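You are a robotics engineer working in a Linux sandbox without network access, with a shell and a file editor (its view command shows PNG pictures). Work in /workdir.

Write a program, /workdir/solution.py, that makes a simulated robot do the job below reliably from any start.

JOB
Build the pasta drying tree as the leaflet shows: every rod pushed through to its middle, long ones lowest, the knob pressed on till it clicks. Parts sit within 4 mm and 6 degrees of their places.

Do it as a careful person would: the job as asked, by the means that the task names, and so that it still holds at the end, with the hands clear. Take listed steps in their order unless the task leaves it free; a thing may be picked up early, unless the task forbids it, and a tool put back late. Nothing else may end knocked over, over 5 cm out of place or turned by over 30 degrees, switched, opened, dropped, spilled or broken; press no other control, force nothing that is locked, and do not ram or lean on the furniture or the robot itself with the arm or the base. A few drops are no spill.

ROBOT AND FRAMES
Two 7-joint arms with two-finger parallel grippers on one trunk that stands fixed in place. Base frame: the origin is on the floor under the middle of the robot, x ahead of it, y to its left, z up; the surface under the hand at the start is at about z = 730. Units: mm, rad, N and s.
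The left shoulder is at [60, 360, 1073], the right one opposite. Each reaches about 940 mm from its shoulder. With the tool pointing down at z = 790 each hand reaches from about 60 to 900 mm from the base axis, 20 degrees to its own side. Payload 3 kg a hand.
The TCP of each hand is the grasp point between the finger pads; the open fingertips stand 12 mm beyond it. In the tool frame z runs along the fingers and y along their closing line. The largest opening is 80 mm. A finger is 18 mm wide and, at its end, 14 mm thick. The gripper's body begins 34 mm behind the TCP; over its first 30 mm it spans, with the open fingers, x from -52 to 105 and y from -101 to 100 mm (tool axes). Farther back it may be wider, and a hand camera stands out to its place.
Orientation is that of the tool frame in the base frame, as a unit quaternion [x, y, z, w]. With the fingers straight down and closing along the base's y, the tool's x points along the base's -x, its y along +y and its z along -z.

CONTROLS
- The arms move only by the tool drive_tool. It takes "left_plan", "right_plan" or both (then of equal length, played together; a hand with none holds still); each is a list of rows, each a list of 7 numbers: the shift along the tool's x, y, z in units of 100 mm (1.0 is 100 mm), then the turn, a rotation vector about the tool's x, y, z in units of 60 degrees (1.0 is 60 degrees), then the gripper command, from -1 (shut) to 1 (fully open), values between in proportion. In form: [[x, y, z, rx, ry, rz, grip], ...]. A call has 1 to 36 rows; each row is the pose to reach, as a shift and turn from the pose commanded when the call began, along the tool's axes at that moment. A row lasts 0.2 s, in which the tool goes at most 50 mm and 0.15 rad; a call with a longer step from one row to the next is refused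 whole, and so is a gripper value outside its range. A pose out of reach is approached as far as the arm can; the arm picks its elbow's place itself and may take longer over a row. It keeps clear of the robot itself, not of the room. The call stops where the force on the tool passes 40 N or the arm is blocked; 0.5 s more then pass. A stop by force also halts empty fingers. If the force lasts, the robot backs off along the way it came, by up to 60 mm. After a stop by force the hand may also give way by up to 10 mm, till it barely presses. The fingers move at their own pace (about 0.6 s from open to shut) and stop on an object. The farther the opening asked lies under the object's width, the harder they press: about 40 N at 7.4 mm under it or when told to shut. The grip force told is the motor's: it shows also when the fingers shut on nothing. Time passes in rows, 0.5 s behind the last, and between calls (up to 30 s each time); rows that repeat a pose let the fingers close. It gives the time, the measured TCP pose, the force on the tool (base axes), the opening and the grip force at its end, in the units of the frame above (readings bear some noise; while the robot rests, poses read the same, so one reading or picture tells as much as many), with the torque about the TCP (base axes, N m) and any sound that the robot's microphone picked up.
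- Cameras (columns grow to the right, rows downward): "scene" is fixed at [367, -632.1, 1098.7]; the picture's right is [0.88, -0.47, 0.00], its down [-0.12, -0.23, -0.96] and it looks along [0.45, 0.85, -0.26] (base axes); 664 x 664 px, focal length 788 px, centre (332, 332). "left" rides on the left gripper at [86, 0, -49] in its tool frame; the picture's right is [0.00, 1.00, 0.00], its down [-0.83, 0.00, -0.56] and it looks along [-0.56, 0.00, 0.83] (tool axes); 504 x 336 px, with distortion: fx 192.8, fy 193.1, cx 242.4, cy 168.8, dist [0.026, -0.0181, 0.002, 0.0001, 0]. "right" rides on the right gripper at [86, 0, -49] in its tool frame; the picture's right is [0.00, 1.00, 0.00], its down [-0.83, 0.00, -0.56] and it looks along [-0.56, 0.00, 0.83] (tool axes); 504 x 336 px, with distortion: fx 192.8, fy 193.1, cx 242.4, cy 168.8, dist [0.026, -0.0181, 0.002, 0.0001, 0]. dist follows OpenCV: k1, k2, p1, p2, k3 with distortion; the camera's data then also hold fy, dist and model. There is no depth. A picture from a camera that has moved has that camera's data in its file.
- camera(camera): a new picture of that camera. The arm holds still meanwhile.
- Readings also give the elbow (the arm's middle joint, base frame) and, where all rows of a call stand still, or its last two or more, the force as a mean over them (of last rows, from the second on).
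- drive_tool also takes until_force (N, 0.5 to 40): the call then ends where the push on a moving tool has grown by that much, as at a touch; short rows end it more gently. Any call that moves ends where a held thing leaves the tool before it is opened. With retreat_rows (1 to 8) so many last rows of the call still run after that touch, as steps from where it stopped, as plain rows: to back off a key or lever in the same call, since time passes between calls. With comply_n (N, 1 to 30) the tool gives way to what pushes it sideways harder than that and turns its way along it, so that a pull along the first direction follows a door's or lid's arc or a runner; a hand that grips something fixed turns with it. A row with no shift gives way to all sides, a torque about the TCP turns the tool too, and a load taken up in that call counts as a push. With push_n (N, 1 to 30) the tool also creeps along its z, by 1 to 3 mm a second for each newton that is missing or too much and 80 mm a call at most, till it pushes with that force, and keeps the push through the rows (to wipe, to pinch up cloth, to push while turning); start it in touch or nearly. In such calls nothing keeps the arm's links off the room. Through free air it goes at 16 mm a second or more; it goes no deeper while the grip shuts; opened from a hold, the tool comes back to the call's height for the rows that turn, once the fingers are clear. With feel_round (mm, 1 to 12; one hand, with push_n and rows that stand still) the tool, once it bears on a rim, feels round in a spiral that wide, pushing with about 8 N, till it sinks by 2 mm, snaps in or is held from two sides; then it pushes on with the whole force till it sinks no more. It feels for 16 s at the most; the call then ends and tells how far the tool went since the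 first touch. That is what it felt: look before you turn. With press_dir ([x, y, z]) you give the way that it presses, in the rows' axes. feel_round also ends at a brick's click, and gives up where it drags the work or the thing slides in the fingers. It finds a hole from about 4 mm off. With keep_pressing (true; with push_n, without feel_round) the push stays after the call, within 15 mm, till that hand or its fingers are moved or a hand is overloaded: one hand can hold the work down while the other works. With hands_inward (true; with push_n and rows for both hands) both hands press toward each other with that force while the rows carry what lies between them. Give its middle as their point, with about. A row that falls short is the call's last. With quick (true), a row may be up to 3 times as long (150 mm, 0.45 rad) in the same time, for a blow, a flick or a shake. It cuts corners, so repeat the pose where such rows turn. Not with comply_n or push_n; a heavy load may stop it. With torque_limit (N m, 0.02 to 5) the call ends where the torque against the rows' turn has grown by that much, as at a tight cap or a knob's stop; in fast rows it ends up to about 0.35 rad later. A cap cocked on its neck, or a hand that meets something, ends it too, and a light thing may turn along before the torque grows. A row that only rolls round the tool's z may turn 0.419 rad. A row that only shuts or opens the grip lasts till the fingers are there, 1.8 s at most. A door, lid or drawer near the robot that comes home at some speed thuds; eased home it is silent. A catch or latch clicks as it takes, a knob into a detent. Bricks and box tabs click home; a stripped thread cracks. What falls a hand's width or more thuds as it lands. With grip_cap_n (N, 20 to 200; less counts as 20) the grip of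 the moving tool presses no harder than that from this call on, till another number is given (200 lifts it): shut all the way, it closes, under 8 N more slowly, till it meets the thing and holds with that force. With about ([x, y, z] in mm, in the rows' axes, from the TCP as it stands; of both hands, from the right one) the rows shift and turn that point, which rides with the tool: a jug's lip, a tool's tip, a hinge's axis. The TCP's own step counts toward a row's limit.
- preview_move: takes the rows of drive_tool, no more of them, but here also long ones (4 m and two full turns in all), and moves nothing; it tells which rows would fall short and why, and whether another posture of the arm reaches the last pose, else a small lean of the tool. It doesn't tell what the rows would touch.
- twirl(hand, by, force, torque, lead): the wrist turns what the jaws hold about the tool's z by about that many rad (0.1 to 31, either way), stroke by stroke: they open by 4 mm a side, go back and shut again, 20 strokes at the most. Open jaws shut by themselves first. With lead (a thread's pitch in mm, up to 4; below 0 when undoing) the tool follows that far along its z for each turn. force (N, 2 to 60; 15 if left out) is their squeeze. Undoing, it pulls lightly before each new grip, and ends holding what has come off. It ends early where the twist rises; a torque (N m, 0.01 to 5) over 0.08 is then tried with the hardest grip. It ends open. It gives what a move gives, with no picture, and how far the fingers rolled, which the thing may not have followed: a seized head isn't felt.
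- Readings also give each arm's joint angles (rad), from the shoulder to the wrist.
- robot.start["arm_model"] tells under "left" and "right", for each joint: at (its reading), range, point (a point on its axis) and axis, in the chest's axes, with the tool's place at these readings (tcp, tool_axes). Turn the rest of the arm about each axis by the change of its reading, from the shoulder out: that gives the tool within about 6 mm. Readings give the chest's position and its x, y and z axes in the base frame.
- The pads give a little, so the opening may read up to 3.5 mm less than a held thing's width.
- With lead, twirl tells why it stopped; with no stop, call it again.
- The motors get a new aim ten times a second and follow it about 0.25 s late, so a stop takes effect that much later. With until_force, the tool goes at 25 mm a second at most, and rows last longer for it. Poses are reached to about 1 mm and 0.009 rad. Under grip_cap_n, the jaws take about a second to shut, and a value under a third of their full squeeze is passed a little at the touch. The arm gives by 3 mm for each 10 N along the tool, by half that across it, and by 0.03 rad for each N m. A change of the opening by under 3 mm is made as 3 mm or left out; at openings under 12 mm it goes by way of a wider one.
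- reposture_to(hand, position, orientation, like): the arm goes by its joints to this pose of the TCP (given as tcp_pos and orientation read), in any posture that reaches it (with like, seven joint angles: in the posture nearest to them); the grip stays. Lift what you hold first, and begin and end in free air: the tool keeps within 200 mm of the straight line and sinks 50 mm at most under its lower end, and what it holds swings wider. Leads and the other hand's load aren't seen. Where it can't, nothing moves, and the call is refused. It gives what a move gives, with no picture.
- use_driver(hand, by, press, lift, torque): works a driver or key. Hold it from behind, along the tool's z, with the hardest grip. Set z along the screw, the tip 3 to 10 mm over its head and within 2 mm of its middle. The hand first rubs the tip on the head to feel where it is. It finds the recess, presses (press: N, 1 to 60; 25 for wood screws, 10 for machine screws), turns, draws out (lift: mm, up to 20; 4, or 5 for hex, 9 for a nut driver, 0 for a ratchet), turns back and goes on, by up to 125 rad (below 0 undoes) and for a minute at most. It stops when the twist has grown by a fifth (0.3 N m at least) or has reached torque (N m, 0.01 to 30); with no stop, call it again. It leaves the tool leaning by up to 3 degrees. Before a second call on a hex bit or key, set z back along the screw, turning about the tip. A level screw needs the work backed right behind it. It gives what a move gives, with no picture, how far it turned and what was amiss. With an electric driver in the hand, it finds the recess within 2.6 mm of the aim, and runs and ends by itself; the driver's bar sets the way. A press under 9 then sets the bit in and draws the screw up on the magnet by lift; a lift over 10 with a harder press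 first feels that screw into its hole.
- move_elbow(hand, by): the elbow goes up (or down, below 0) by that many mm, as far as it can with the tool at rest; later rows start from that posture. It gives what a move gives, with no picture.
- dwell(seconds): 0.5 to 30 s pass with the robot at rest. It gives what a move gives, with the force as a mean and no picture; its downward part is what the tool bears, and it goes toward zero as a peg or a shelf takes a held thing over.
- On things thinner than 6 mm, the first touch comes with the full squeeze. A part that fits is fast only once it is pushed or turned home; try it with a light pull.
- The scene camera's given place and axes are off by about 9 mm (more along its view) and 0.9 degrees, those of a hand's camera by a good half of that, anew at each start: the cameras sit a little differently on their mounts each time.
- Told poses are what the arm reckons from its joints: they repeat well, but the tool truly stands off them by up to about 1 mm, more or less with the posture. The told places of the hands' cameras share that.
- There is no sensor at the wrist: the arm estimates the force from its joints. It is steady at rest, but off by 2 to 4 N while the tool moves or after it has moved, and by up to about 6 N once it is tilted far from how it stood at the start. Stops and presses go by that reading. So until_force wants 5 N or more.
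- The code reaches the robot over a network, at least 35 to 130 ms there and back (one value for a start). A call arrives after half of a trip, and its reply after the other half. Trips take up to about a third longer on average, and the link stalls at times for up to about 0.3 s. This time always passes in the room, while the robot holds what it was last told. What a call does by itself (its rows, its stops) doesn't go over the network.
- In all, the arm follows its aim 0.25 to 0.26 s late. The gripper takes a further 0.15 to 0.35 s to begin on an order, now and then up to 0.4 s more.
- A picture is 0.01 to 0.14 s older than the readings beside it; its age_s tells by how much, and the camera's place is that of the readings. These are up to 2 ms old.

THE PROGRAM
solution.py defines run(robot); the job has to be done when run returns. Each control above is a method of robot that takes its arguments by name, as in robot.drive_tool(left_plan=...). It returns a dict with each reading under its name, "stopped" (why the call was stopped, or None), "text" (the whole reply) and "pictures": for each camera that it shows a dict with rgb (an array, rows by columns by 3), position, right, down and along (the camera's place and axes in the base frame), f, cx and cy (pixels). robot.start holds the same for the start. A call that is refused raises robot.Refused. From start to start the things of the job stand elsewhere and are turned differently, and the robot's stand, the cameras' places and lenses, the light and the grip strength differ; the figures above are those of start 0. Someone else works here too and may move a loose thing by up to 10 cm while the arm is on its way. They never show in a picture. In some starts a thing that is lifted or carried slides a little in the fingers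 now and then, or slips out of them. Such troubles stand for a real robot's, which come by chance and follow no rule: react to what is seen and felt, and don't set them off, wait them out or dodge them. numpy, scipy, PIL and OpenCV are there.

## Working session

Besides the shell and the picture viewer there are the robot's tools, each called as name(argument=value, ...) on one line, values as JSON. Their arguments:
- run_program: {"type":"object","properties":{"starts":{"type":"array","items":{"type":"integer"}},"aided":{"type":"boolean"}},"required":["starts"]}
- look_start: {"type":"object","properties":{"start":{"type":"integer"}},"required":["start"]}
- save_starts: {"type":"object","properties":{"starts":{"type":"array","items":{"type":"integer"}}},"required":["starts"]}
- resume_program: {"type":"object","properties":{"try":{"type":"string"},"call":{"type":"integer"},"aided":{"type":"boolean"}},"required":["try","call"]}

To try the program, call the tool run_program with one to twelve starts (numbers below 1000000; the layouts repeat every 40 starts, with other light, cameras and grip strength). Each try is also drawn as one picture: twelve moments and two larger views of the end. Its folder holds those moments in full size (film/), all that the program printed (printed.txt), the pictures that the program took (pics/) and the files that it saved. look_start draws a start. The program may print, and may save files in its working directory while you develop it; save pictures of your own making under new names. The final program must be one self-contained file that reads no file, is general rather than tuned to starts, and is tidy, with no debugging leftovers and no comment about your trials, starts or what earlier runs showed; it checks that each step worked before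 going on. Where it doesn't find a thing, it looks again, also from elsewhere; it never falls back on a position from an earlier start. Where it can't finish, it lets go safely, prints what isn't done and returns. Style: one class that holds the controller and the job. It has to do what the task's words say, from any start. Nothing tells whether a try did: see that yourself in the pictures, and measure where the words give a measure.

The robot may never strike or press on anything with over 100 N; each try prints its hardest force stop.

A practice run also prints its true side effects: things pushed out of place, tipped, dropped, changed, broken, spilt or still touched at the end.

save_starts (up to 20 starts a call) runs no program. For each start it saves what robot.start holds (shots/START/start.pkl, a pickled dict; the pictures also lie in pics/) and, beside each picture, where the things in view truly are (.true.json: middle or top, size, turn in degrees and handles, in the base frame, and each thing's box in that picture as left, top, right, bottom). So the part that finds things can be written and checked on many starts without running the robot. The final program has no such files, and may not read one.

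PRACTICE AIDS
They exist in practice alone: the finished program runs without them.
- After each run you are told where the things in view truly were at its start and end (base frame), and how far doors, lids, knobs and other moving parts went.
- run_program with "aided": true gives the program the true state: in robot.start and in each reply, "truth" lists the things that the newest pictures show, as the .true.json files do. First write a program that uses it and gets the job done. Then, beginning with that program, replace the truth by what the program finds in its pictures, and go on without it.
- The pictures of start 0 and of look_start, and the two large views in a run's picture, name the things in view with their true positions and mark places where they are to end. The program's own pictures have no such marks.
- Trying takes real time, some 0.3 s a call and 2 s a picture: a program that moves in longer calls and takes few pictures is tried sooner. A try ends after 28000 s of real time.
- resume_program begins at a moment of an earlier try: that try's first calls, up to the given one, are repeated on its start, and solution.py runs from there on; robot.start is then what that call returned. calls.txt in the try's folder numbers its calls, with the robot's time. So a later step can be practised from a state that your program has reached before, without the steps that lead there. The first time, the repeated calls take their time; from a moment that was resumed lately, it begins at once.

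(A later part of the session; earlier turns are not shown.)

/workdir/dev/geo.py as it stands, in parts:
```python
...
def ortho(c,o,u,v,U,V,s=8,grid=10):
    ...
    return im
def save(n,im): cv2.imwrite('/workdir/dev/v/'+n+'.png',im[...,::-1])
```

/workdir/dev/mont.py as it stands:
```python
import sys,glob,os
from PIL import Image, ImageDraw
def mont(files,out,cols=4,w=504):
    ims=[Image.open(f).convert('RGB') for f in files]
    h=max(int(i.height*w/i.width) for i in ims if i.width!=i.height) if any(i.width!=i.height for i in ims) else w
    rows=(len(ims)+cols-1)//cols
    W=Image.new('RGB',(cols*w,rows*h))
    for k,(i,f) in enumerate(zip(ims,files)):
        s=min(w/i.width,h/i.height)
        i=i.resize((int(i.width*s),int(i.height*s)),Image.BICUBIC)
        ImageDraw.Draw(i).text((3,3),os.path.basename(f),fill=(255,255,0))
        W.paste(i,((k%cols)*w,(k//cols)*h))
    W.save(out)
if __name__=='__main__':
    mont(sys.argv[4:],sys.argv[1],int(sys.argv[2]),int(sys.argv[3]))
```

```bash
cd /workdir; cat >> dev/kin.py <<'E'
E
python3 - <<'E'
import pickle,numpy as np
from scipy.spatial.transform import Rotation as Rot
A=[]
for i in range(40):
    s=pickle.load(open(f'/workdir/shots/{i}/start.pkl','rb'))
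    for c in ('left','right'):
        pic=s['pictures'][c]; Rc=np.c_[pic['right'],pic['down'],pic['along']]; Rt=Rot.from_quat(s[c+'_orientation']).as_matrix()
        A.append(np.r_[Rt.T@(pic['position']-s[c+'_tcp_pos']),(Rt.T@Rc).ravel()])
A=np.array(A); np.set_printoptions(precision=4,suppress=True)
print(A[::2].mean(0),A[1::2].mean(0),A.std(0),sep='\n')
E
cat > dev/probe.py <<'E'
import numpy as np, pickle, os, sys
from scipy.spatial.transform import Rotation as Rot
def unit(v): v=np.asarray(v,float); return v/np.linalg.norm(v)
def frame(z,x):
    z=unit(z); x=np.asarray(x,float); x=unit(x-z*(x@z)); return np.c_[x,np.cross(z,x),z]
def rot(ax,deg): return Rot.from_rotvec(unit(ax)*np.radians(deg)).as_matrix()
D=frame([0,0,-1],[-1,0,0]); X,Y,Z=np.eye(3)
class J:
    def __init__(s,r): s.r=r; s.s=r.start; s.g={'left':1,'right':1}; s.log=[]
    def pose(s,h): return np.array(s.s[h+'_tcp_pos']),Rot.from_quat(s.s[h+'_orientation']).as_matrix()
    def rows(s,h,p,R,step=40):
        p0,R0=s.pose(h); R=R0 if R is None else R
        d=R0.T@(np.array(p,float)-p0); w=Rot.from_matrix(R0.T@R).as_rotvec()
        n=int(max(1,np.ceil(np.linalg.norm(d)/step),np.ceil(np.linalg.norm(w)/.13)))
        return [[float(a) for a in [*(d*t/100),*(w*t/np.radians(60)),s.g[h]]] for t in np.arange(1,n+1)/n]
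    def rep(s,tag,h,p,R):
        p1,R1=s.pose(h)
        print(tag,h,np.round(p,1),'err',np.round(p1-p,1),np.round(Rot.from_matrix(R1@R.T).as_rotvec(),3),s.s['stopped'],s.s[h+'_joint angles'],'F',s.s[h+'_wrist_force'],'w',s.s[h+'_gripper_width'],s.s[h+'_finger_force'],s.s.get('sound',''))
    def move(s,h,p,R=None,g=None,step=40,**k):
        R=s.pose(h)[1] if R is None else R
        if g is not None: s.g[h]=g/40-1
        s.s=s.r.drive_tool(**{h+'_plan':s.rows(h,p,R,step)},**k)
        s.rep('move',h,p,R)
    def shift(s,h,d,g=None,step=40,n=1,**k):
        if g is not None: s.g[h]=g/40-1
        p,R=s.pose(h); d=np.array(d,float); n=int(max(n,np.ceil(np.linalg.norm(d)/step)))
        s.s=s.r.drive_tool(**{h+'_plan':[[float(a) for a in [*(R.T@d*t/100),0,0,0,s.g[h]]] for t in np.arange(1,n+1)/n]},**k)
        s.rep('shift',h,p+d,R)
    def repost(s,h,p,R,**k):
        s.s=s.r.reposture_to(hand=h,position=[float(a) for a in p],orientation=[float(a) for a in Rot.from_matrix(R).as_quat()],**k)
        s.rep('repost',h,p,R)
    def pic(s,c):
        o=s.r.camera(camera=c); s.log.append((c,o,s.s)); pickle.dump(s.log,open('log.pkl','wb')); return o
E
cat > solution.py <<'E'
import sys; sys.path.insert(0,'/workdir/dev')
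from probe import *
def run(robot):
    j=J(robot)
    for p,R in (([700,300,900],D),([950,300,800],D),([700,200,900],rot(Y,-70)@rot(Z,180)@D),([700,200,900],rot(Z,150)@D)):
        o=robot.preview_move(left_plan=j.rows('left',p,R)); print(o)
    j.move('right',[450,-400,1050],D)
    j.repost('left',[700,200,950],rot(Y,-60)@rot(Z,180)@D); print(j.s['text']); j.pic('scene')
    j.shift('left',[0,0,-30]); j.shift('left',[0,0,30]);j.shift('left',[0,0,0],n=10);
    j.repost('left',[700,200,950],rot(Y,-60)@rot(Z,180)@D,like=[-.5,.8,.9,1.8,-1.,0.,-2.5]); j.pic('scene')
    j.shift('left',[0,0,-30]); j.shift('left',[0,0,30]);j.shift('left',[0,0,0],n=10);j.shift('left',[-100,0,0],n=10);j.shift('left',[100,0,0],n=10);
    j.repost('left',[730,300,950],rot(Z,-90)@rot(Y,-60)@rot(Z,180)@D); j.pic('scene')
    j.repost('left',[730,300,950],rot(Z,-90)@rot(Y,-60)@D); j.pic('scene')
    j.repost('left',[650,420,900],D); j.pic('scene')
    j.repost('left',[650,420,900],rot(Z,90)@D); j.shift('left',[0,0,0],g=10,n=4); j.pic('scene'); j.pic('left')
    j.repost('left',[650,420,900],rot(Z,-180)@D); j.shift('left',[0,0,0],g=0,n=4); j.pic('scene'); j.pic('left')
    j.repost('left',[650,420,900],rot(Z,-90)@D); j.shift('left',[0,0,0],g=32,n=4);j.pic('scene'); j.pic('left')
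    j.move('left',[880,360,800],D); print(j.s['text'])
    j.move('left',[800,360,900],D)
E
```

```text
[ 86.0152   0.0374 -48.8785  -0.0001  -0.8269  -0.5623   1.      -0.0001
   0.      -0.0001  -0.5623   0.8269]
[ 85.9929  -0.0024 -49.3157   0.0001  -0.8269  -0.5623   1.       0.
   0.0001  -0.0001  -0.5623   0.8269]
[0.5916 0.557  0.3084 0.001  0.0006 0.0009 0.     0.001  0.001  0.001
 0.0009 0.0006]
```

run_program(starts=[36], aided=true)

```text
start 36: the program ran to its end; ended at 56 s after 37 calls; force stops 0; side effects: none; picture: runs/006_start36/film.png
truly, at the start (base frame, mm): marble foot middle [727.0, 211.0, 757.0], turned -86.0 degrees; drying tree post middle [718.0, 567.0, 758.0], turned 83.0 degrees; long drying rod middle [748.0, -64.0, 759.0], turned 4.0 degrees; long drying rod middle [739.0, 56.0, 759.0], turned 4.0 degrees; medium drying rod middle [754.0, -143.0, 759.0], turned 4.0 degrees; medium drying rod middle [745.0, -24.0, 759.0], turned 4.0 degrees; short drying rod middle [742.0, 16.0, 759.0], turned 4.0 degrees; short drying rod middle [751.0, -103.0, 759.0], turned 4.0 degrees; top knob middle [618.0, 176.0, 757.0], turned -154.0 degrees; black work board middle [728.0, 201.0, 746.0], turned -86.0 degrees
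truly, at the end (base frame, mm): marble foot middle [727.0, 211.0, 757.0], turned -86.0 degrees; drying tree post middle [718.0, 567.0, 758.0], turned 83.0 degrees; long drying rod middle [748.0, -64.0, 759.0], turned 4.0 degrees; long drying rod middle [739.0, 56.0, 759.0], turned 4.0 degrees; medium drying rod middle [754.0, -143.0, 759.0], turned 4.0 degrees; medium drying rod middle [745.0, -24.0, 759.0], turned 4.0 degrees; short drying rod middle [742.0, 16.0, 759.0], turned 4.0 degrees; short drying rod middle [751.0, -103.0, 759.0], turned 4.0 degrees; top knob middle [618.0, 176.0, 757.0], turned -154.0 degrees; black work board middle [728.0, 201.0, 746.0], turned -86.0 degrees; drying tree leaflet middle [1081.0, 177.0, 863.0], turned -91.0 degrees
ost left [730 300 950] err [ 0.1 -0.2  0.1] [ 0.003  0.002 -0.005] None [-1.033, 1.168, 1.213, 1.667, -0.007, 0.984, -1.679] F [-1.8, -0.8, 2.0] w 80.1 0.0 
repost left [650 420 900] err [-0.1  0.   0.4] [-0.002 -0.002 -0.004] None [-0.623, 0.415, 0.538, 2.049, -0.305, 0.752, 0.099] F [0.4, -0.1, 0.3] w 80.1 0.1 
repost left [650 420 900] err [-0.2  0.  -0.1] [ 0.003 -0.     0.   ] None [0.454, 0.426, -0.572, 2.047, 0.328, 0.756, 1.25] F [-0.7, -2.0, 0.1] w 80.1 0.1 
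shift left [649.8 420.  899.9] err [ 0.2 -0.1  0.1] [-0.     0.    -0.001] None [0.454, 0.426, -0.572, 2.047, 0.326, 0.757, 1.25] F [-0.7, -1.9, 0.0] w 9.8 0.1 
repost left [650 420 900] err [0.1 0.2 0.2] [-0.002 -0.     0.004] None [-0.316, 0.368, 0.22, 2.054, -0.115, 0.73, -3.163] F [-0.4, -0.2, -0.3] w 9.8 0.1 
shift left [650.1 420.2 900.2] err [0. 0. 0.] [0. 0. 0.] None [-0.316, 0.368, 0.22, 2.054, -0.115, 0.73, -3.163] F [-0.4, -0.1, -0.3] w 0.0 21.6 
repost left [650 420 900] err [-0.1  0.3  0.1] [-0.001 -0.004 -0.001] None [0.454, 0.424, -0.576, 2.051, 0.337, 0.754, -1.901] F [0.2, -0.4, -0.6] w 0.0 21.9 
shift left [649.9 420.3 900.1] err [-0.1  0.   0. ] [ 0.    -0.    -0.001] None [0.454, 0.424, -0.574, 2.051, 0.335, 0.754, -1.901] F [0.2, -0.4, -0.6] w 31.8 0.0 
move left [880 360 800] err [-16.7   4.9   5.7] [ 0.004  0.004 -0.104] None [0.12, 1.466, -0.55, 0.401, 0.56, 1.335, -0.194] F [1.4, -2.1, 1.1] w 31.8 0.1 
clock: 53.8
left_tcp_pos: [863.3, 364.9, 805.7]
left_orientation: [0.052, 0.999, 0.002, -0.002]
left_wrist_force: [1.4, -2.1, 1.1]
left_wrist_torque: [0.13, 0.2, -0.1]
left_gripper_width: 31.8
left_finger_force: 0.1
left_joint angles: [0.12, 1.466, -0.55, 0.401, 0.56, 1.335, -0.194]
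left_elbow: [383.9, 364.0, 1036.1]
left hand out of reach, approached as far as the arm can: row 13 (row 13: the arm is stretched; short by 18.0 mm and 0.105 rad)
right_tcp_pos: [450.3, -399.6, 1049.6]
right_orientation: [0.0, 1.0, 0.0, 0.0]
right_wrist_force: [2.2, 0.8, -0.6]
right_wrist_torque: [-0.17, 0.34, -0.03]
right_gripper_width: 80.1
right_finger_force: 0.1
right_joint angles: [0.04, -0.457, -0.134, 2.59, -0.07, 1.005, -0.044]
right_elbow: [-6.0, -374.1, 1393.0]
left joints allow a turn about the tool's z of: [3.491, -2.269]
chest position: [0.1, -0.0, 1073.0]
chest axes: [[1.0, 0.0001, 0.0], [-0.0001, 1.0, 0.0], [0.0, 0.0, 1.0]]
move left [800 360 900] err [-0.2  0.6  0.4] [-0.004 -0.004  0.004] None [0.422, 0.887, -0.609, 1.323, 0.529, 1.091, -0.253] F [0.5, -0.9, 1.4] w 31.8 0.0
```

```bash
cd /workdir; d=$(ls -d runs/* | tail -1); cat $d/printed.txt | cut -c1-700; python3 dev/mont.py dev/v/a.png 4 500 $(ls $d/pics/*scene.png | grep -v 000_)
```

```text
{'stopped': None, 'text': 'every row is in reach', 'every row is in reach': '', 'truth': [{'name': 'marble foot', 'centre': [727.0, 211.0, 757.0], 'size': [140.0, 140.0, 30.0], 'yaw': -86.0, 'tilt': 0, 'foot_top_z': [742.0, 772.0]}, {'name': 'drying tree post', 'centre': [718.0, 567.0, 758.0], 'size': [32.0, 32.0, 246.0], 'yaw': 83.0, 'tilt': 90, 'foot_top_z': [742.0, 774.0]}, {'name': 'long drying rod', 'centre': [748.0, -64.0, 759.0], 'size': [260.0, 10.0, 10.0], 'yaw': 4.0, 'tilt': 0, 'foot_top_z': [754.0, 764.0]}, {'name': 'long drying rod', 'centre': [739.0, 56.0, 759.0], 'size': [260.0, 10.0, 10.0], 'yaw': 4.0, 'tilt': 0, 'foot_top_z': [754.0, 764.0]}, {'name': 'medium drying rod', 'ce
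{'stopped': None, 'text': 'left hand would fall short: row 9, 10, 11 (row 9: the arm is stretched; short by 28.0 mm and 0.0 rad; no clear posture reaches the last pose from here)', 'left hand would fall short': 'row 9, 10, 11 (row 9: the arm is stretched; short by 28.0 mm and 0.0 rad; no clear posture reaches the last pose from here)', 'truth': [{'name': 'marble foot', 'centre': [727.0, 211.0, 757.0], 'size': [140.0, 140.0, 30.0], 'yaw': -86.0, 'tilt': 0, 'foot_top_z': [742.0, 772.0]}, {'name': 'drying tree post', 'centre': [718.0, 567.0, 758.0], 'size': [32.0, 32.0, 246.0], 'yaw': 83.0, 'tilt': 90, 'foot_top_z': [742.0, 774.0]}, {'name': 'long drying rod', 'centre': [748.0, -64.0, 759.0], '
{'stopped': None, 'text': 'left hand would fall short: row 22, 23, 24, 25 (row 22: joint 5 at its end (1 is at the shoulder); short by 6.0 mm and 0.105 rad; another posture of the arm reaches the last pose)', 'left hand would fall short': 'row 22, 23, 24, 25 (row 22: joint 5 at its end (1 is at the shoulder); short by 6.0 mm and 0.105 rad; another posture of the arm reaches the last pose)', 'truth': [{'name': 'marble foot', 'centre': [727.0, 211.0, 757.0], 'size': [140.0, 140.0, 30.0], 'yaw': -86.0, 'tilt': 0, 'foot_top_z': [742.0, 772.0]}, {'name': 'drying tree post', 'centre': [718.0, 567.0, 758.0], 'size': [32.0, 32.0, 246.0], 'yaw': 83.0, 'tilt': 90, 'foot_top_z': [742.0, 774.0]}, {'name
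{'stopped': None, 'text': 'left hand would fall short: row 21 (row 21: joint 7 at its end (1 is at the shoulder); short by 8.0 mm and 0.122 rad; another posture of the arm reaches the last pose)', 'left hand would fall short': 'row 21 (row 21: joint 7 at its end (1 is at the shoulder); short by 8.0 mm and 0.122 rad; another posture of the arm reaches the last pose)', 'truth': [{'name': 'marble foot', 'centre': [727.0, 211.0, 757.0], 'size': [140.0, 140.0, 30.0], 'yaw': -86.0, 'tilt': 0, 'foot_top_z': [742.0, 772.0]}, {'name': 'drying tree post', 'centre': [718.0, 567.0, 758.0], 'size': [32.0, 32.0, 246.0], 'yaw': 83.0, 'tilt': 90, 'foot_top_z': [742.0, 774.0]}, {'name': 'long drying rod', 'c
move right [ 450 -400 1050] err [-0.5 -0.2 -0.9] [ 0.004 -0.002  0.002] None [0.04, -0.461, -0.138, 2.594, -0.068, 1.004, -0.049] F [1.3, 0.9, 1.5] w 80.1 0.1 
repost left [700 200 950] err [-0.3 -0.7 -0.1] [-0.004 -0.002 -0.   ] None [-0.688, 0.569, 0.972, 2.105, -2.409, 0.597, -0.962] F [1.3, -0.8, 1.1] w 80.1 0.0 
clock: 5.9
left_tcp_pos: [699.7, 199.3, 949.9]
left_orientation: [0.866, 0.001, 0.501, 0.002]
left_wrist_force: [1.3, -0.8, 1.1]
left_wrist_torque: [0.02, 0.39, 0.17]
left_gripper_width: 80.1
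left_finger_force: 0.0
left_joint angles: [-0.688, 0.569, 0.972, 2.105, -2.409, 0.597, -0.962]
left_elbow: [264.9, 439.9, 1314.1]
right_tcp_pos: [449.9, -399.8, 1049.3]
right_orientation: [0.0, 1.0, 0.0, 0.0]
right_wrist_force: [-0.2, 0.7, 1.6]
right_wrist_torque: [-0.26, -0.06, -0.05]
right_gripper_width: 80.1
right_finger_force: 0.0
right_joint angles: [0.038, -0.457, -0.136, 2.59, -0.07, 1.005, -0.045]
right_elbow: [-6.0, -374.1, 1393.0]
chest position: [0.1, -0.0, 1073.0]
chest axes: [[1.0, 0.0, 0.0], [0.0, 1.0, 0.0], [0.0, 0.0, 1.0]]
shift left [699.7 199.3 919.9] err [ 0.2  0.4 -0.3] [0.002 0.    0.001] None [-0.654, 0.635, 0.937, 2.1, -2.478, 0.648, -0.927] F [2.3, -1.0, 0.3] w 80.1 0.0 
shift left [699.9 199.7 949.6] err [0.  0.1 0. ] [-0.     0.002 -0.   ] None [-0.688, 0.569, 0.972, 2.103, -2.407, 0.597, -0.963] F [2.5, -0.2, 1.2] w 80.1 0.1 
shift left [699.9 199.8 949.6] err [-0.1  0.   0. ] [ 0.    -0.002  0.   ] None [-0.688, 0.571, 0.972, 2.103, -2.409, 0.599, -0.962] F [2.4, -0.3, 1.2] w 80.1 0.1 
repost left [700 200 950] err [ 0.3  0.5 -0.4] [ 0.002  0.002 -0.003] None [-0.888, 0.792, 1.201, 2.138, -2.424, 0.747, -1.176] F [1.8, -0.6, 1.4] w 80.1 0.0 
shift left [700.3 200.5 919.6] err [-0.1 -0.9  0.2] [-0.002 -0.003 -0.001] None [-0.843, 0.841, 1.147, 2.131, -2.499, 0.775, -1.131] F [1.5, -0.9, 0.8] w 80.1 0.0 
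shift left [700.2 199.6 949.8] err [0.  1.1 0.4] [-0.001  0.003  0.002] None [-0.888, 0.791, 1.203, 2.14, -2.423, 0.744, -1.175] F [1.9, 0.8, 0.4] w 80.1 0.0 
shift left [700.2 200.7 950.2] err [-0.3 -0.5  0. ] [-0.    -0.002  0.   ] None [-0.888, 0.791, 1.203, 2.14, -2.426, 0.745, -1.173] F [2.0, 0.7, 0.6] w 80.1 0.1 
shift left [599.9 200.2 950.2] err [ 0.4 -0.1 -0.2] [0. 0. 0.] None [-1.122, 0.623, 1.415, 2.459, -2.44, 0.806, -0.993] F [2.8, 0.3, 0.8] w 80.1 0.0 
shift left [700.3 200.1 950. ] err [-0.7 -0.5 -0.1] [ 0.001 -0.    -0.002] None [-0.883, 0.787, 1.197, 2.14, -2.424, 0.742, -1.169] F [0.7, -0.4, 0.8] w 80.1 0.1 
repost left [730 300 950] err [-0.1  0.3  0. ] [ 0.003  0.002 -0.005] None [-0.991, 1.072, 1.133, 1.669, 0.136, 0.988, 1.375] F [-1.8, 0.2, 1.7] w 80.1 0.1 
repost left [730 300 950] err [ 0.1 -0.2  0.1] [ 0.003  0.002 -0.005] None [-1.033, 1.168, 1.213, 1.667, -0.007, 0.984, -1.679] F [-1.8, -0.8, 2.0] w 80.1 0.0 
repost left [650 420 900] err [-0.1  0.   0.4] [-0.002 -0.002 -0.004] None [-0.623, 0.415, 0.538, 2.049, -0.305, 0.752, 0.099] F [0.4, -0.1, 0.3] w 80.1 0.1 
repost left [650 420 900] err [-0.2  0.  -0.1] [ 0.003 -0.     0.   ] None [0.454, 0.426, -0.572, 2.047, 0.328, 0.756, 1.25] F [-0.7, -2.0, 0.1] w 80.1 0.1 
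shift left [649.8 420.  899.9] err [ 0.2 -0.1  0.1] [-0.     0.    -0.001] None [0.454, 0.426, -0.572, 2.047, 0.326, 0.757, 1.25] F [-0.7, -1.9, 0.0] w 9.8 0.1 
repost left [650 420 900] err [0.1 0.2 0.2] [-0.002 -0.     0.004] None [-0.316, 0.368, 0.22, 2.054, -0.115, 0.73, -3.163] F [-0.4, -0.2, -0.3] w 9.8 0.1 
shift left [650.1 420.2 900.2] err [0. 0. 0.] [0. 0. 0.] None [-0.316, 0.368, 0.22, 2.054, -0.115, 0.73, -3.163] F [-0.4, -0.1, -0.3] w 0.0 21.6 
repost left [650 420 900] err [-0.1  0.3  0.1] [-0.001 -0.004 -0.001] None [0.454, 0.424, -0.576, 2.051, 0.337, 0.754, -1.901] F [0.2, -0.4, -0.6] w 0.0 21.9 
shift left [649.9 420.3 900.1] err [-0.1  0.   0. ] [ 0.    -0.    -0.001] None [0.454, 0.424, -0.574, 2.051, 0.335, 0.754, -1.901] F [0.2, -0.4, -0.6] w 31.8 0.0 
move left [880 360 800] err [-16.7   4.9   5.7] [ 0.004  0.004 -0.104] None [0.12, 1.466, -0.55, 0.401, 0.56, 1.335, -0.194] F [1.4, -2.1, 1.1] w 31.8 0.1 
clock: 53.8
left_tcp_pos: [863.3, 364.9, 805.7]
left_orientation: [0.052, 0.999, 0.002, -0.002]
left_wrist_force: [1.4, -2.1, 1.1]
left_wrist_torque: [0.13, 0.2, -0.1]
left_gripper_width: 31.8
left_finger_force: 0.1
left_joint angles: [0.12, 1.466, -0.55, 0.401, 0.56, 1.335, -0.194]
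left_elbow: [383.9, 364.0, 1036.1]
left hand out of reach, approached as far as the arm can: row 13 (row 13: the arm is stretched; short by 18.0 mm and 0.105 rad)
right_tcp_pos: [450.3, -399.6, 1049.6]
right_orientation: [0.0, 1.0, 0.0, 0.0]
right_wrist_force: [2.2, 0.8, -0.6]
right_wrist_torque: [-0.17, 0.34, -0.03]
right_gripper_width: 80.1
right_finger_force: 0.1
right_joint angles: [0.04, -0.457, -0.134, 2.59, -0.07, 1.005, -0.044]
right_elbow: [-6.0, -374.1, 1393.0]
left joints allow a turn about the tool's z of: [3.491, -2.269]
chest position: [0.1, -0.0, 1073.0]
chest axes: [[1.0, 0.0001, 0.0], [-0.0001, 1.0, 0.0], [0.0, 0.0, 1.0]]
move left [800 360 900] err [-0.2  0.6  0.4] [-0.004 -0.004  0.004] None [0.422, 0.887, -0.609, 1.323, 0.529, 1.091, -0.253] F [0.5, -0.9, 1.4] w 31.8 0.0 
```

View /workdir/dev/v/a.png

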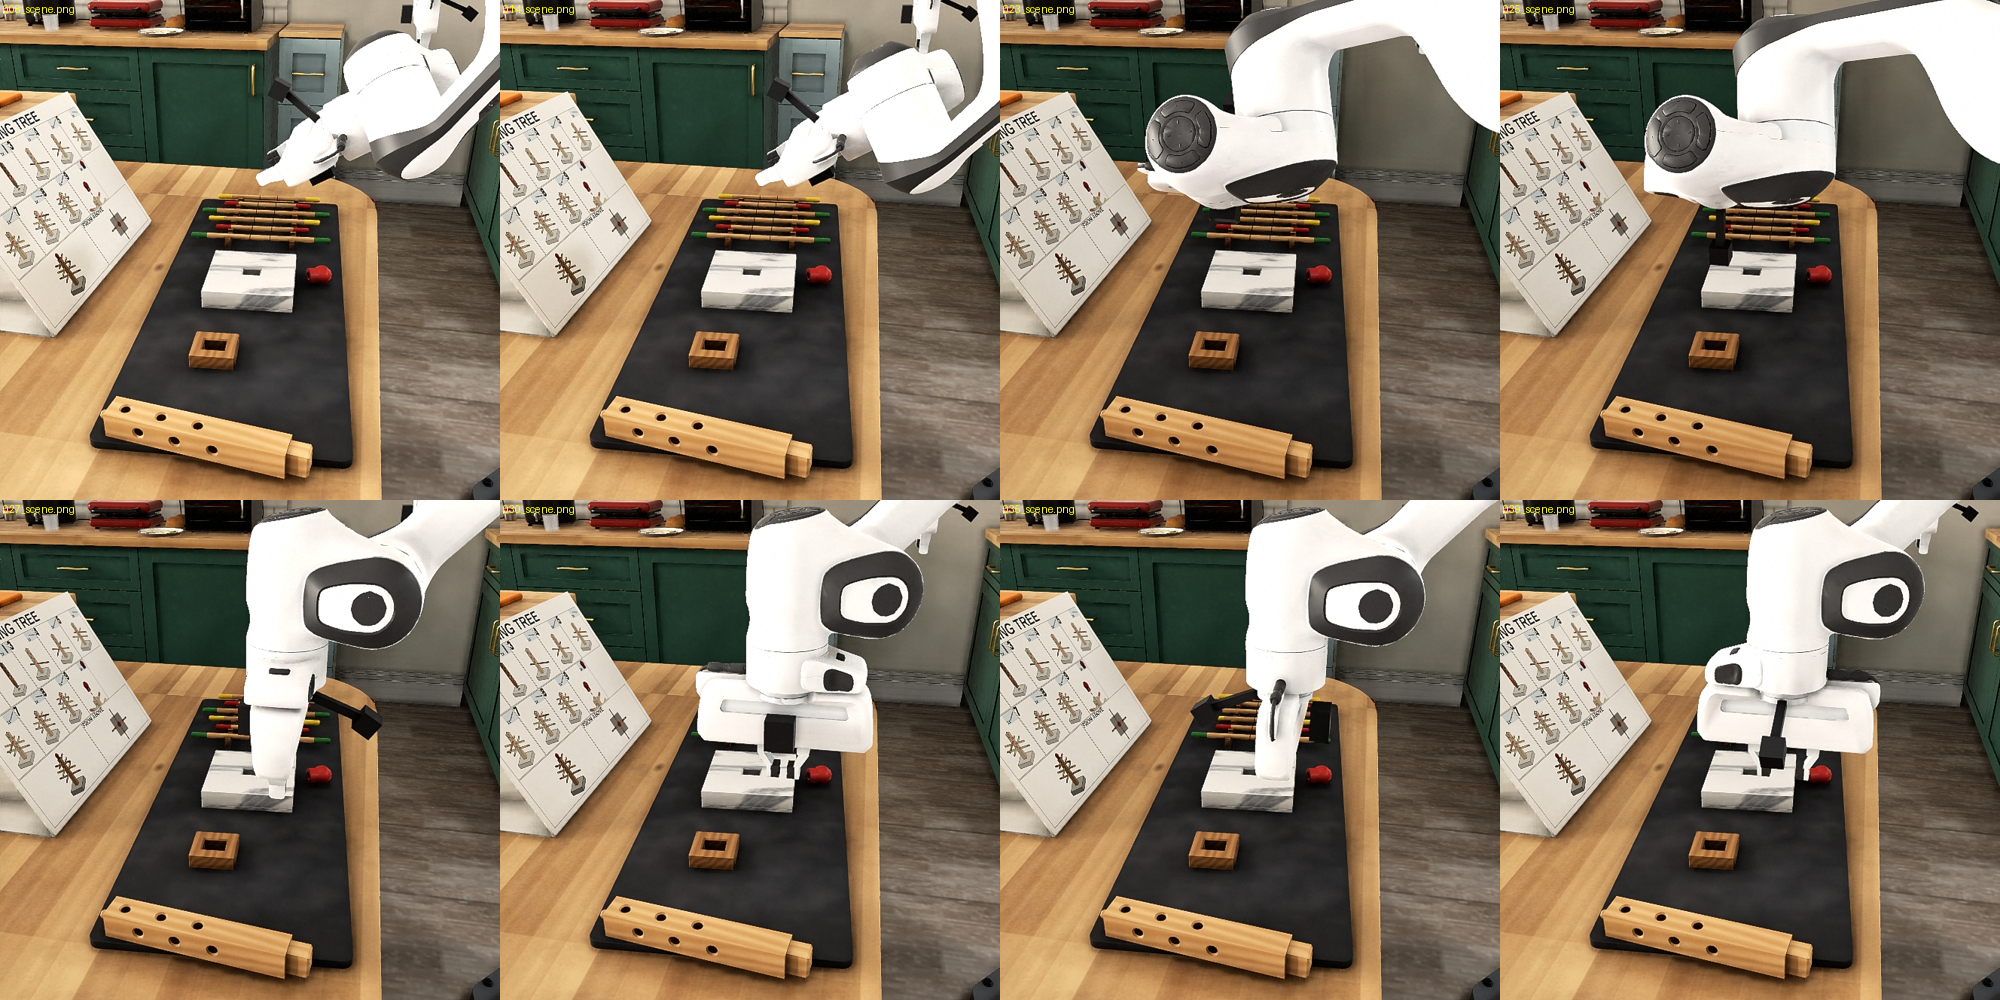

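```bash
cd /workdir/dev; python3 - <<'E'
from geo import *
from scipy.spatial.transform import Rotation as Rot
L=pickle.load(open('../runs/006_start36/log.pkl','rb'))
S=[(o['pictures'][c],s) for c,o,s in L if c=='scene']
ims=[]
for k,ax in ((4,0),(6,0),(5,1),(7,1)):
    c,s=S[k]; R=Rot.from_quat(s['left_orientation']).as_matrix(); p=np.array(s['left_tcp_pos'])
    ims.append(ortho(c,p,R[:,ax],R[:,2],(-140,140),(-300,30),3,20))
Ls=[o['pictures'][c]['rgb'] for c,o,s in L if c=='left']
save('a',np.vstack([np.hstack(ims[:2]),np.hstack([i[450:] for i in ims[2:]]),cv2.resize(np.hstack([i[170:,100:380] for i in Ls]),None,fx=2,fy=2,interpolation=cv2.INTER_CUBIC)]))
E
```

```text
(no output)
```

View /workdir/dev/v/a.png

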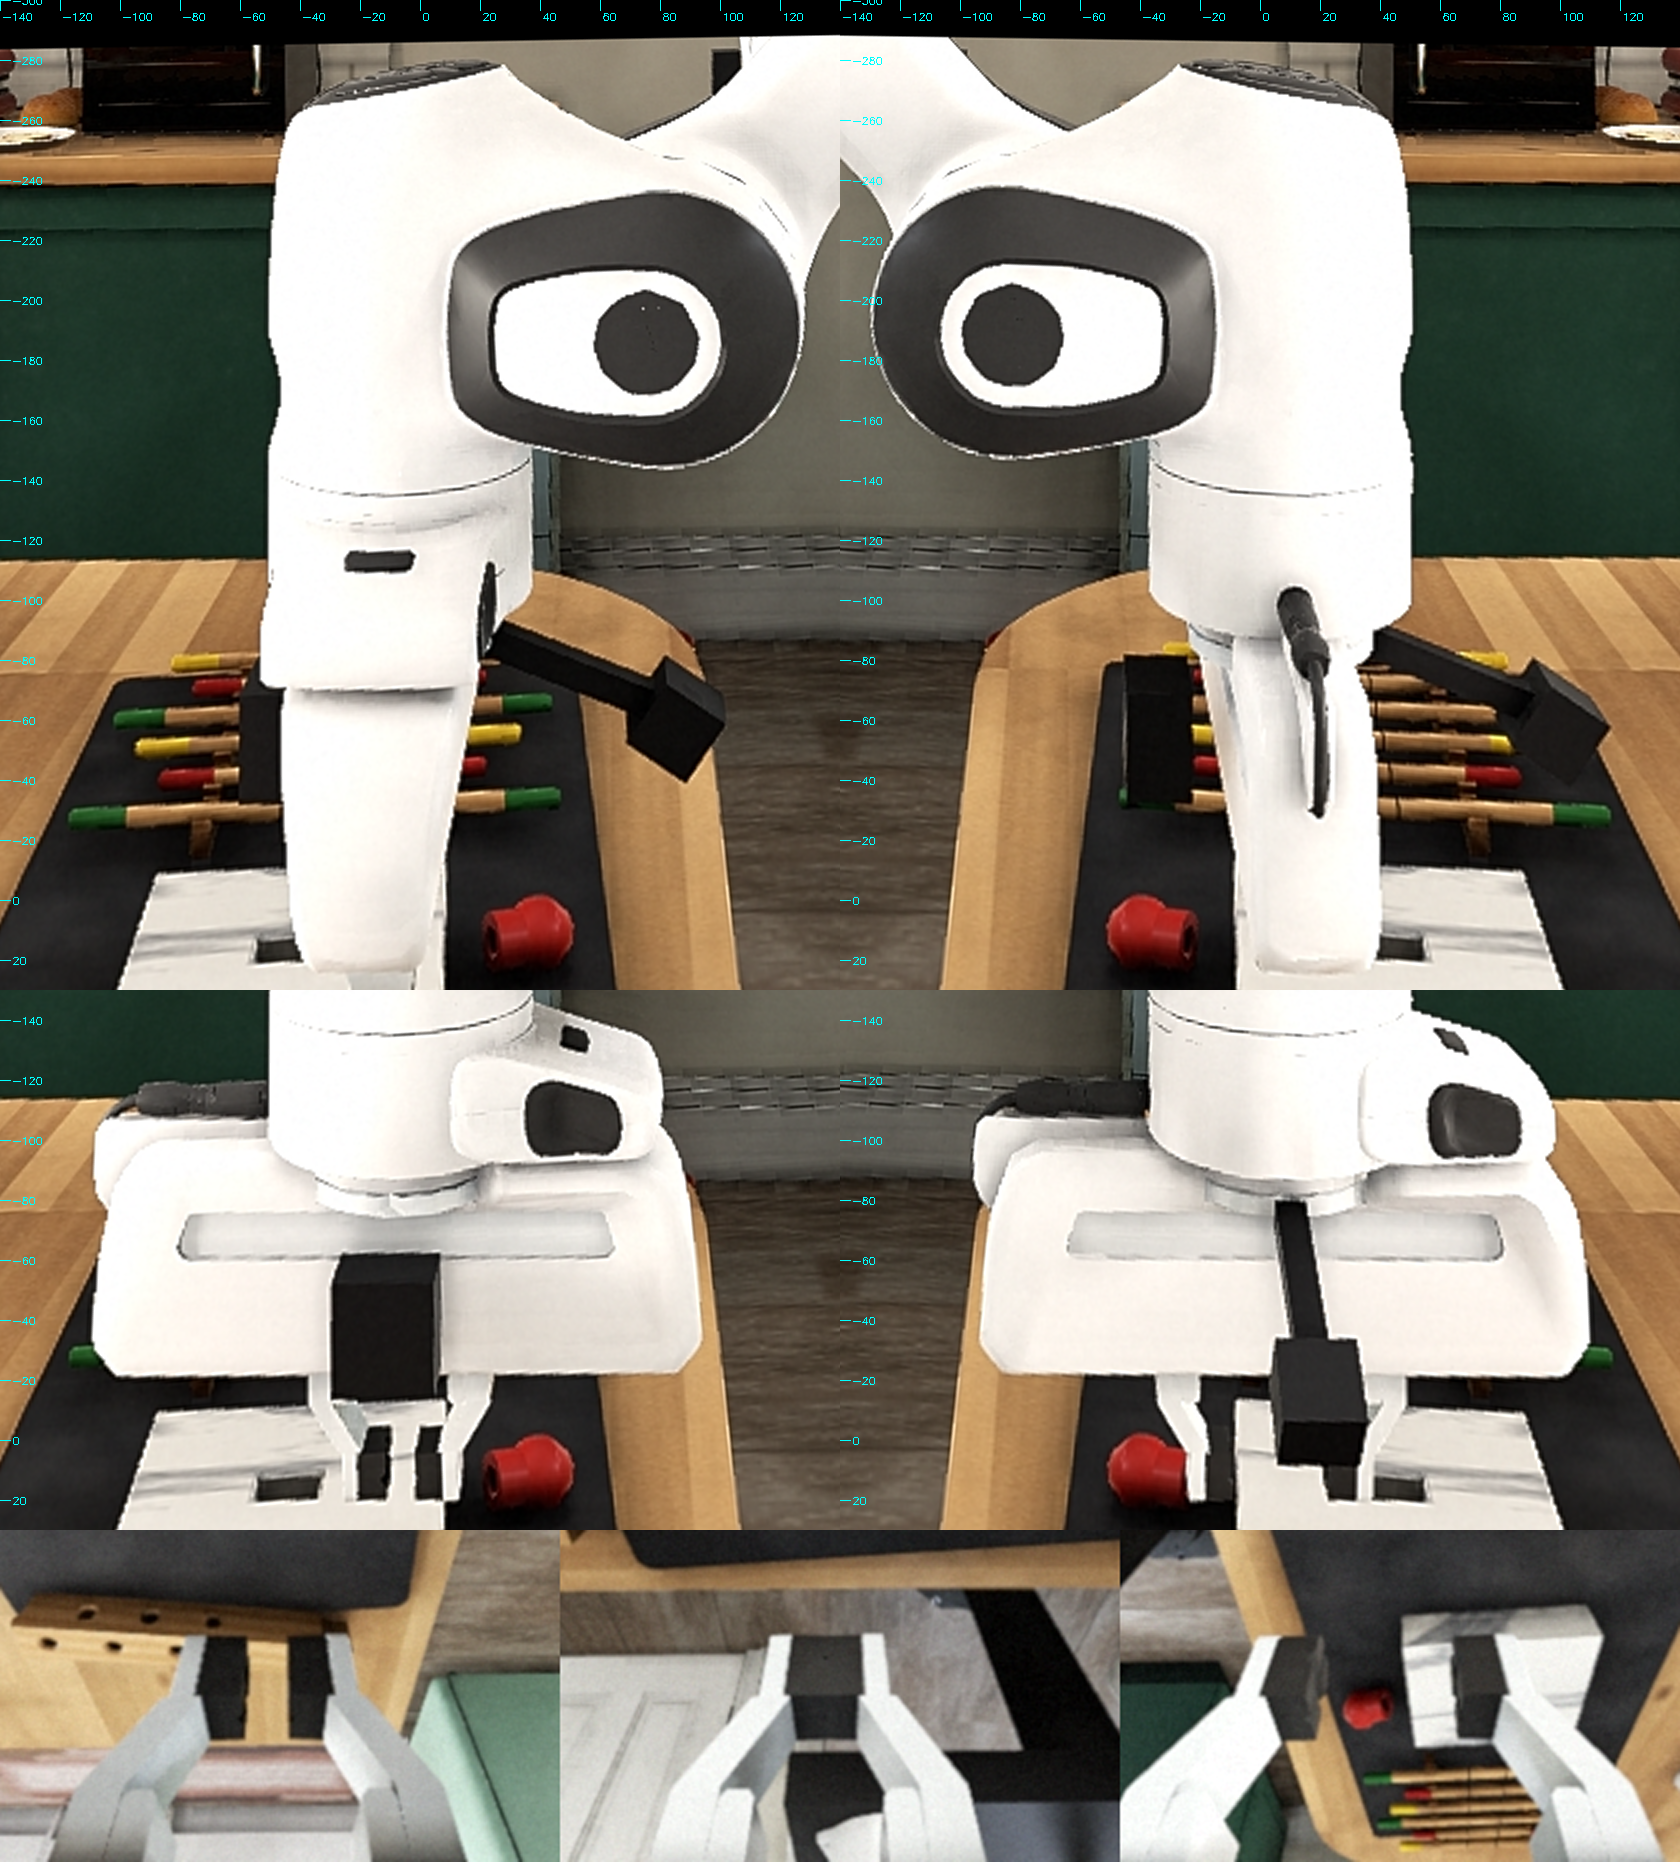

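```bash
cd /workdir/dev
python3 - <<'E'
from geo import *
import json
ims=[]
for i in range(40):
    s=pickle.load(open(f'../shots/{i}/start.pkl','rb'))
    T={t['name']:t for c in ('scene','left','right') for t in json.load(open(f'../shots/{i}/pics/000_{c}.true.json'))['things']}
    if 'drying tree leaflet' in T: print(i,T['drying tree leaflet'],T['marble foot']['centre'])
    f=T['marble foot']; a=np.radians(f['yaw']+90); u=np.array([np.cos(a),np.sin(a),0]); v=np.array([-u[1],u[0],0])
    im=ortho(s['pictures']['scene'],[*f['centre'][:2],730],-v,-u,(-600,600),(-450,300),1/3,0)
    for x in (200,250,300): cv2.line(im,(0,int((450-x)/3)),(400,int((450-x)/3)),(0,255,255),1)
    ims.append(im)
save('a',np.vstack([np.hstack(ims[k*5:k*5+5]) for k in range(8)]))
E
```

```text
(no output)
```

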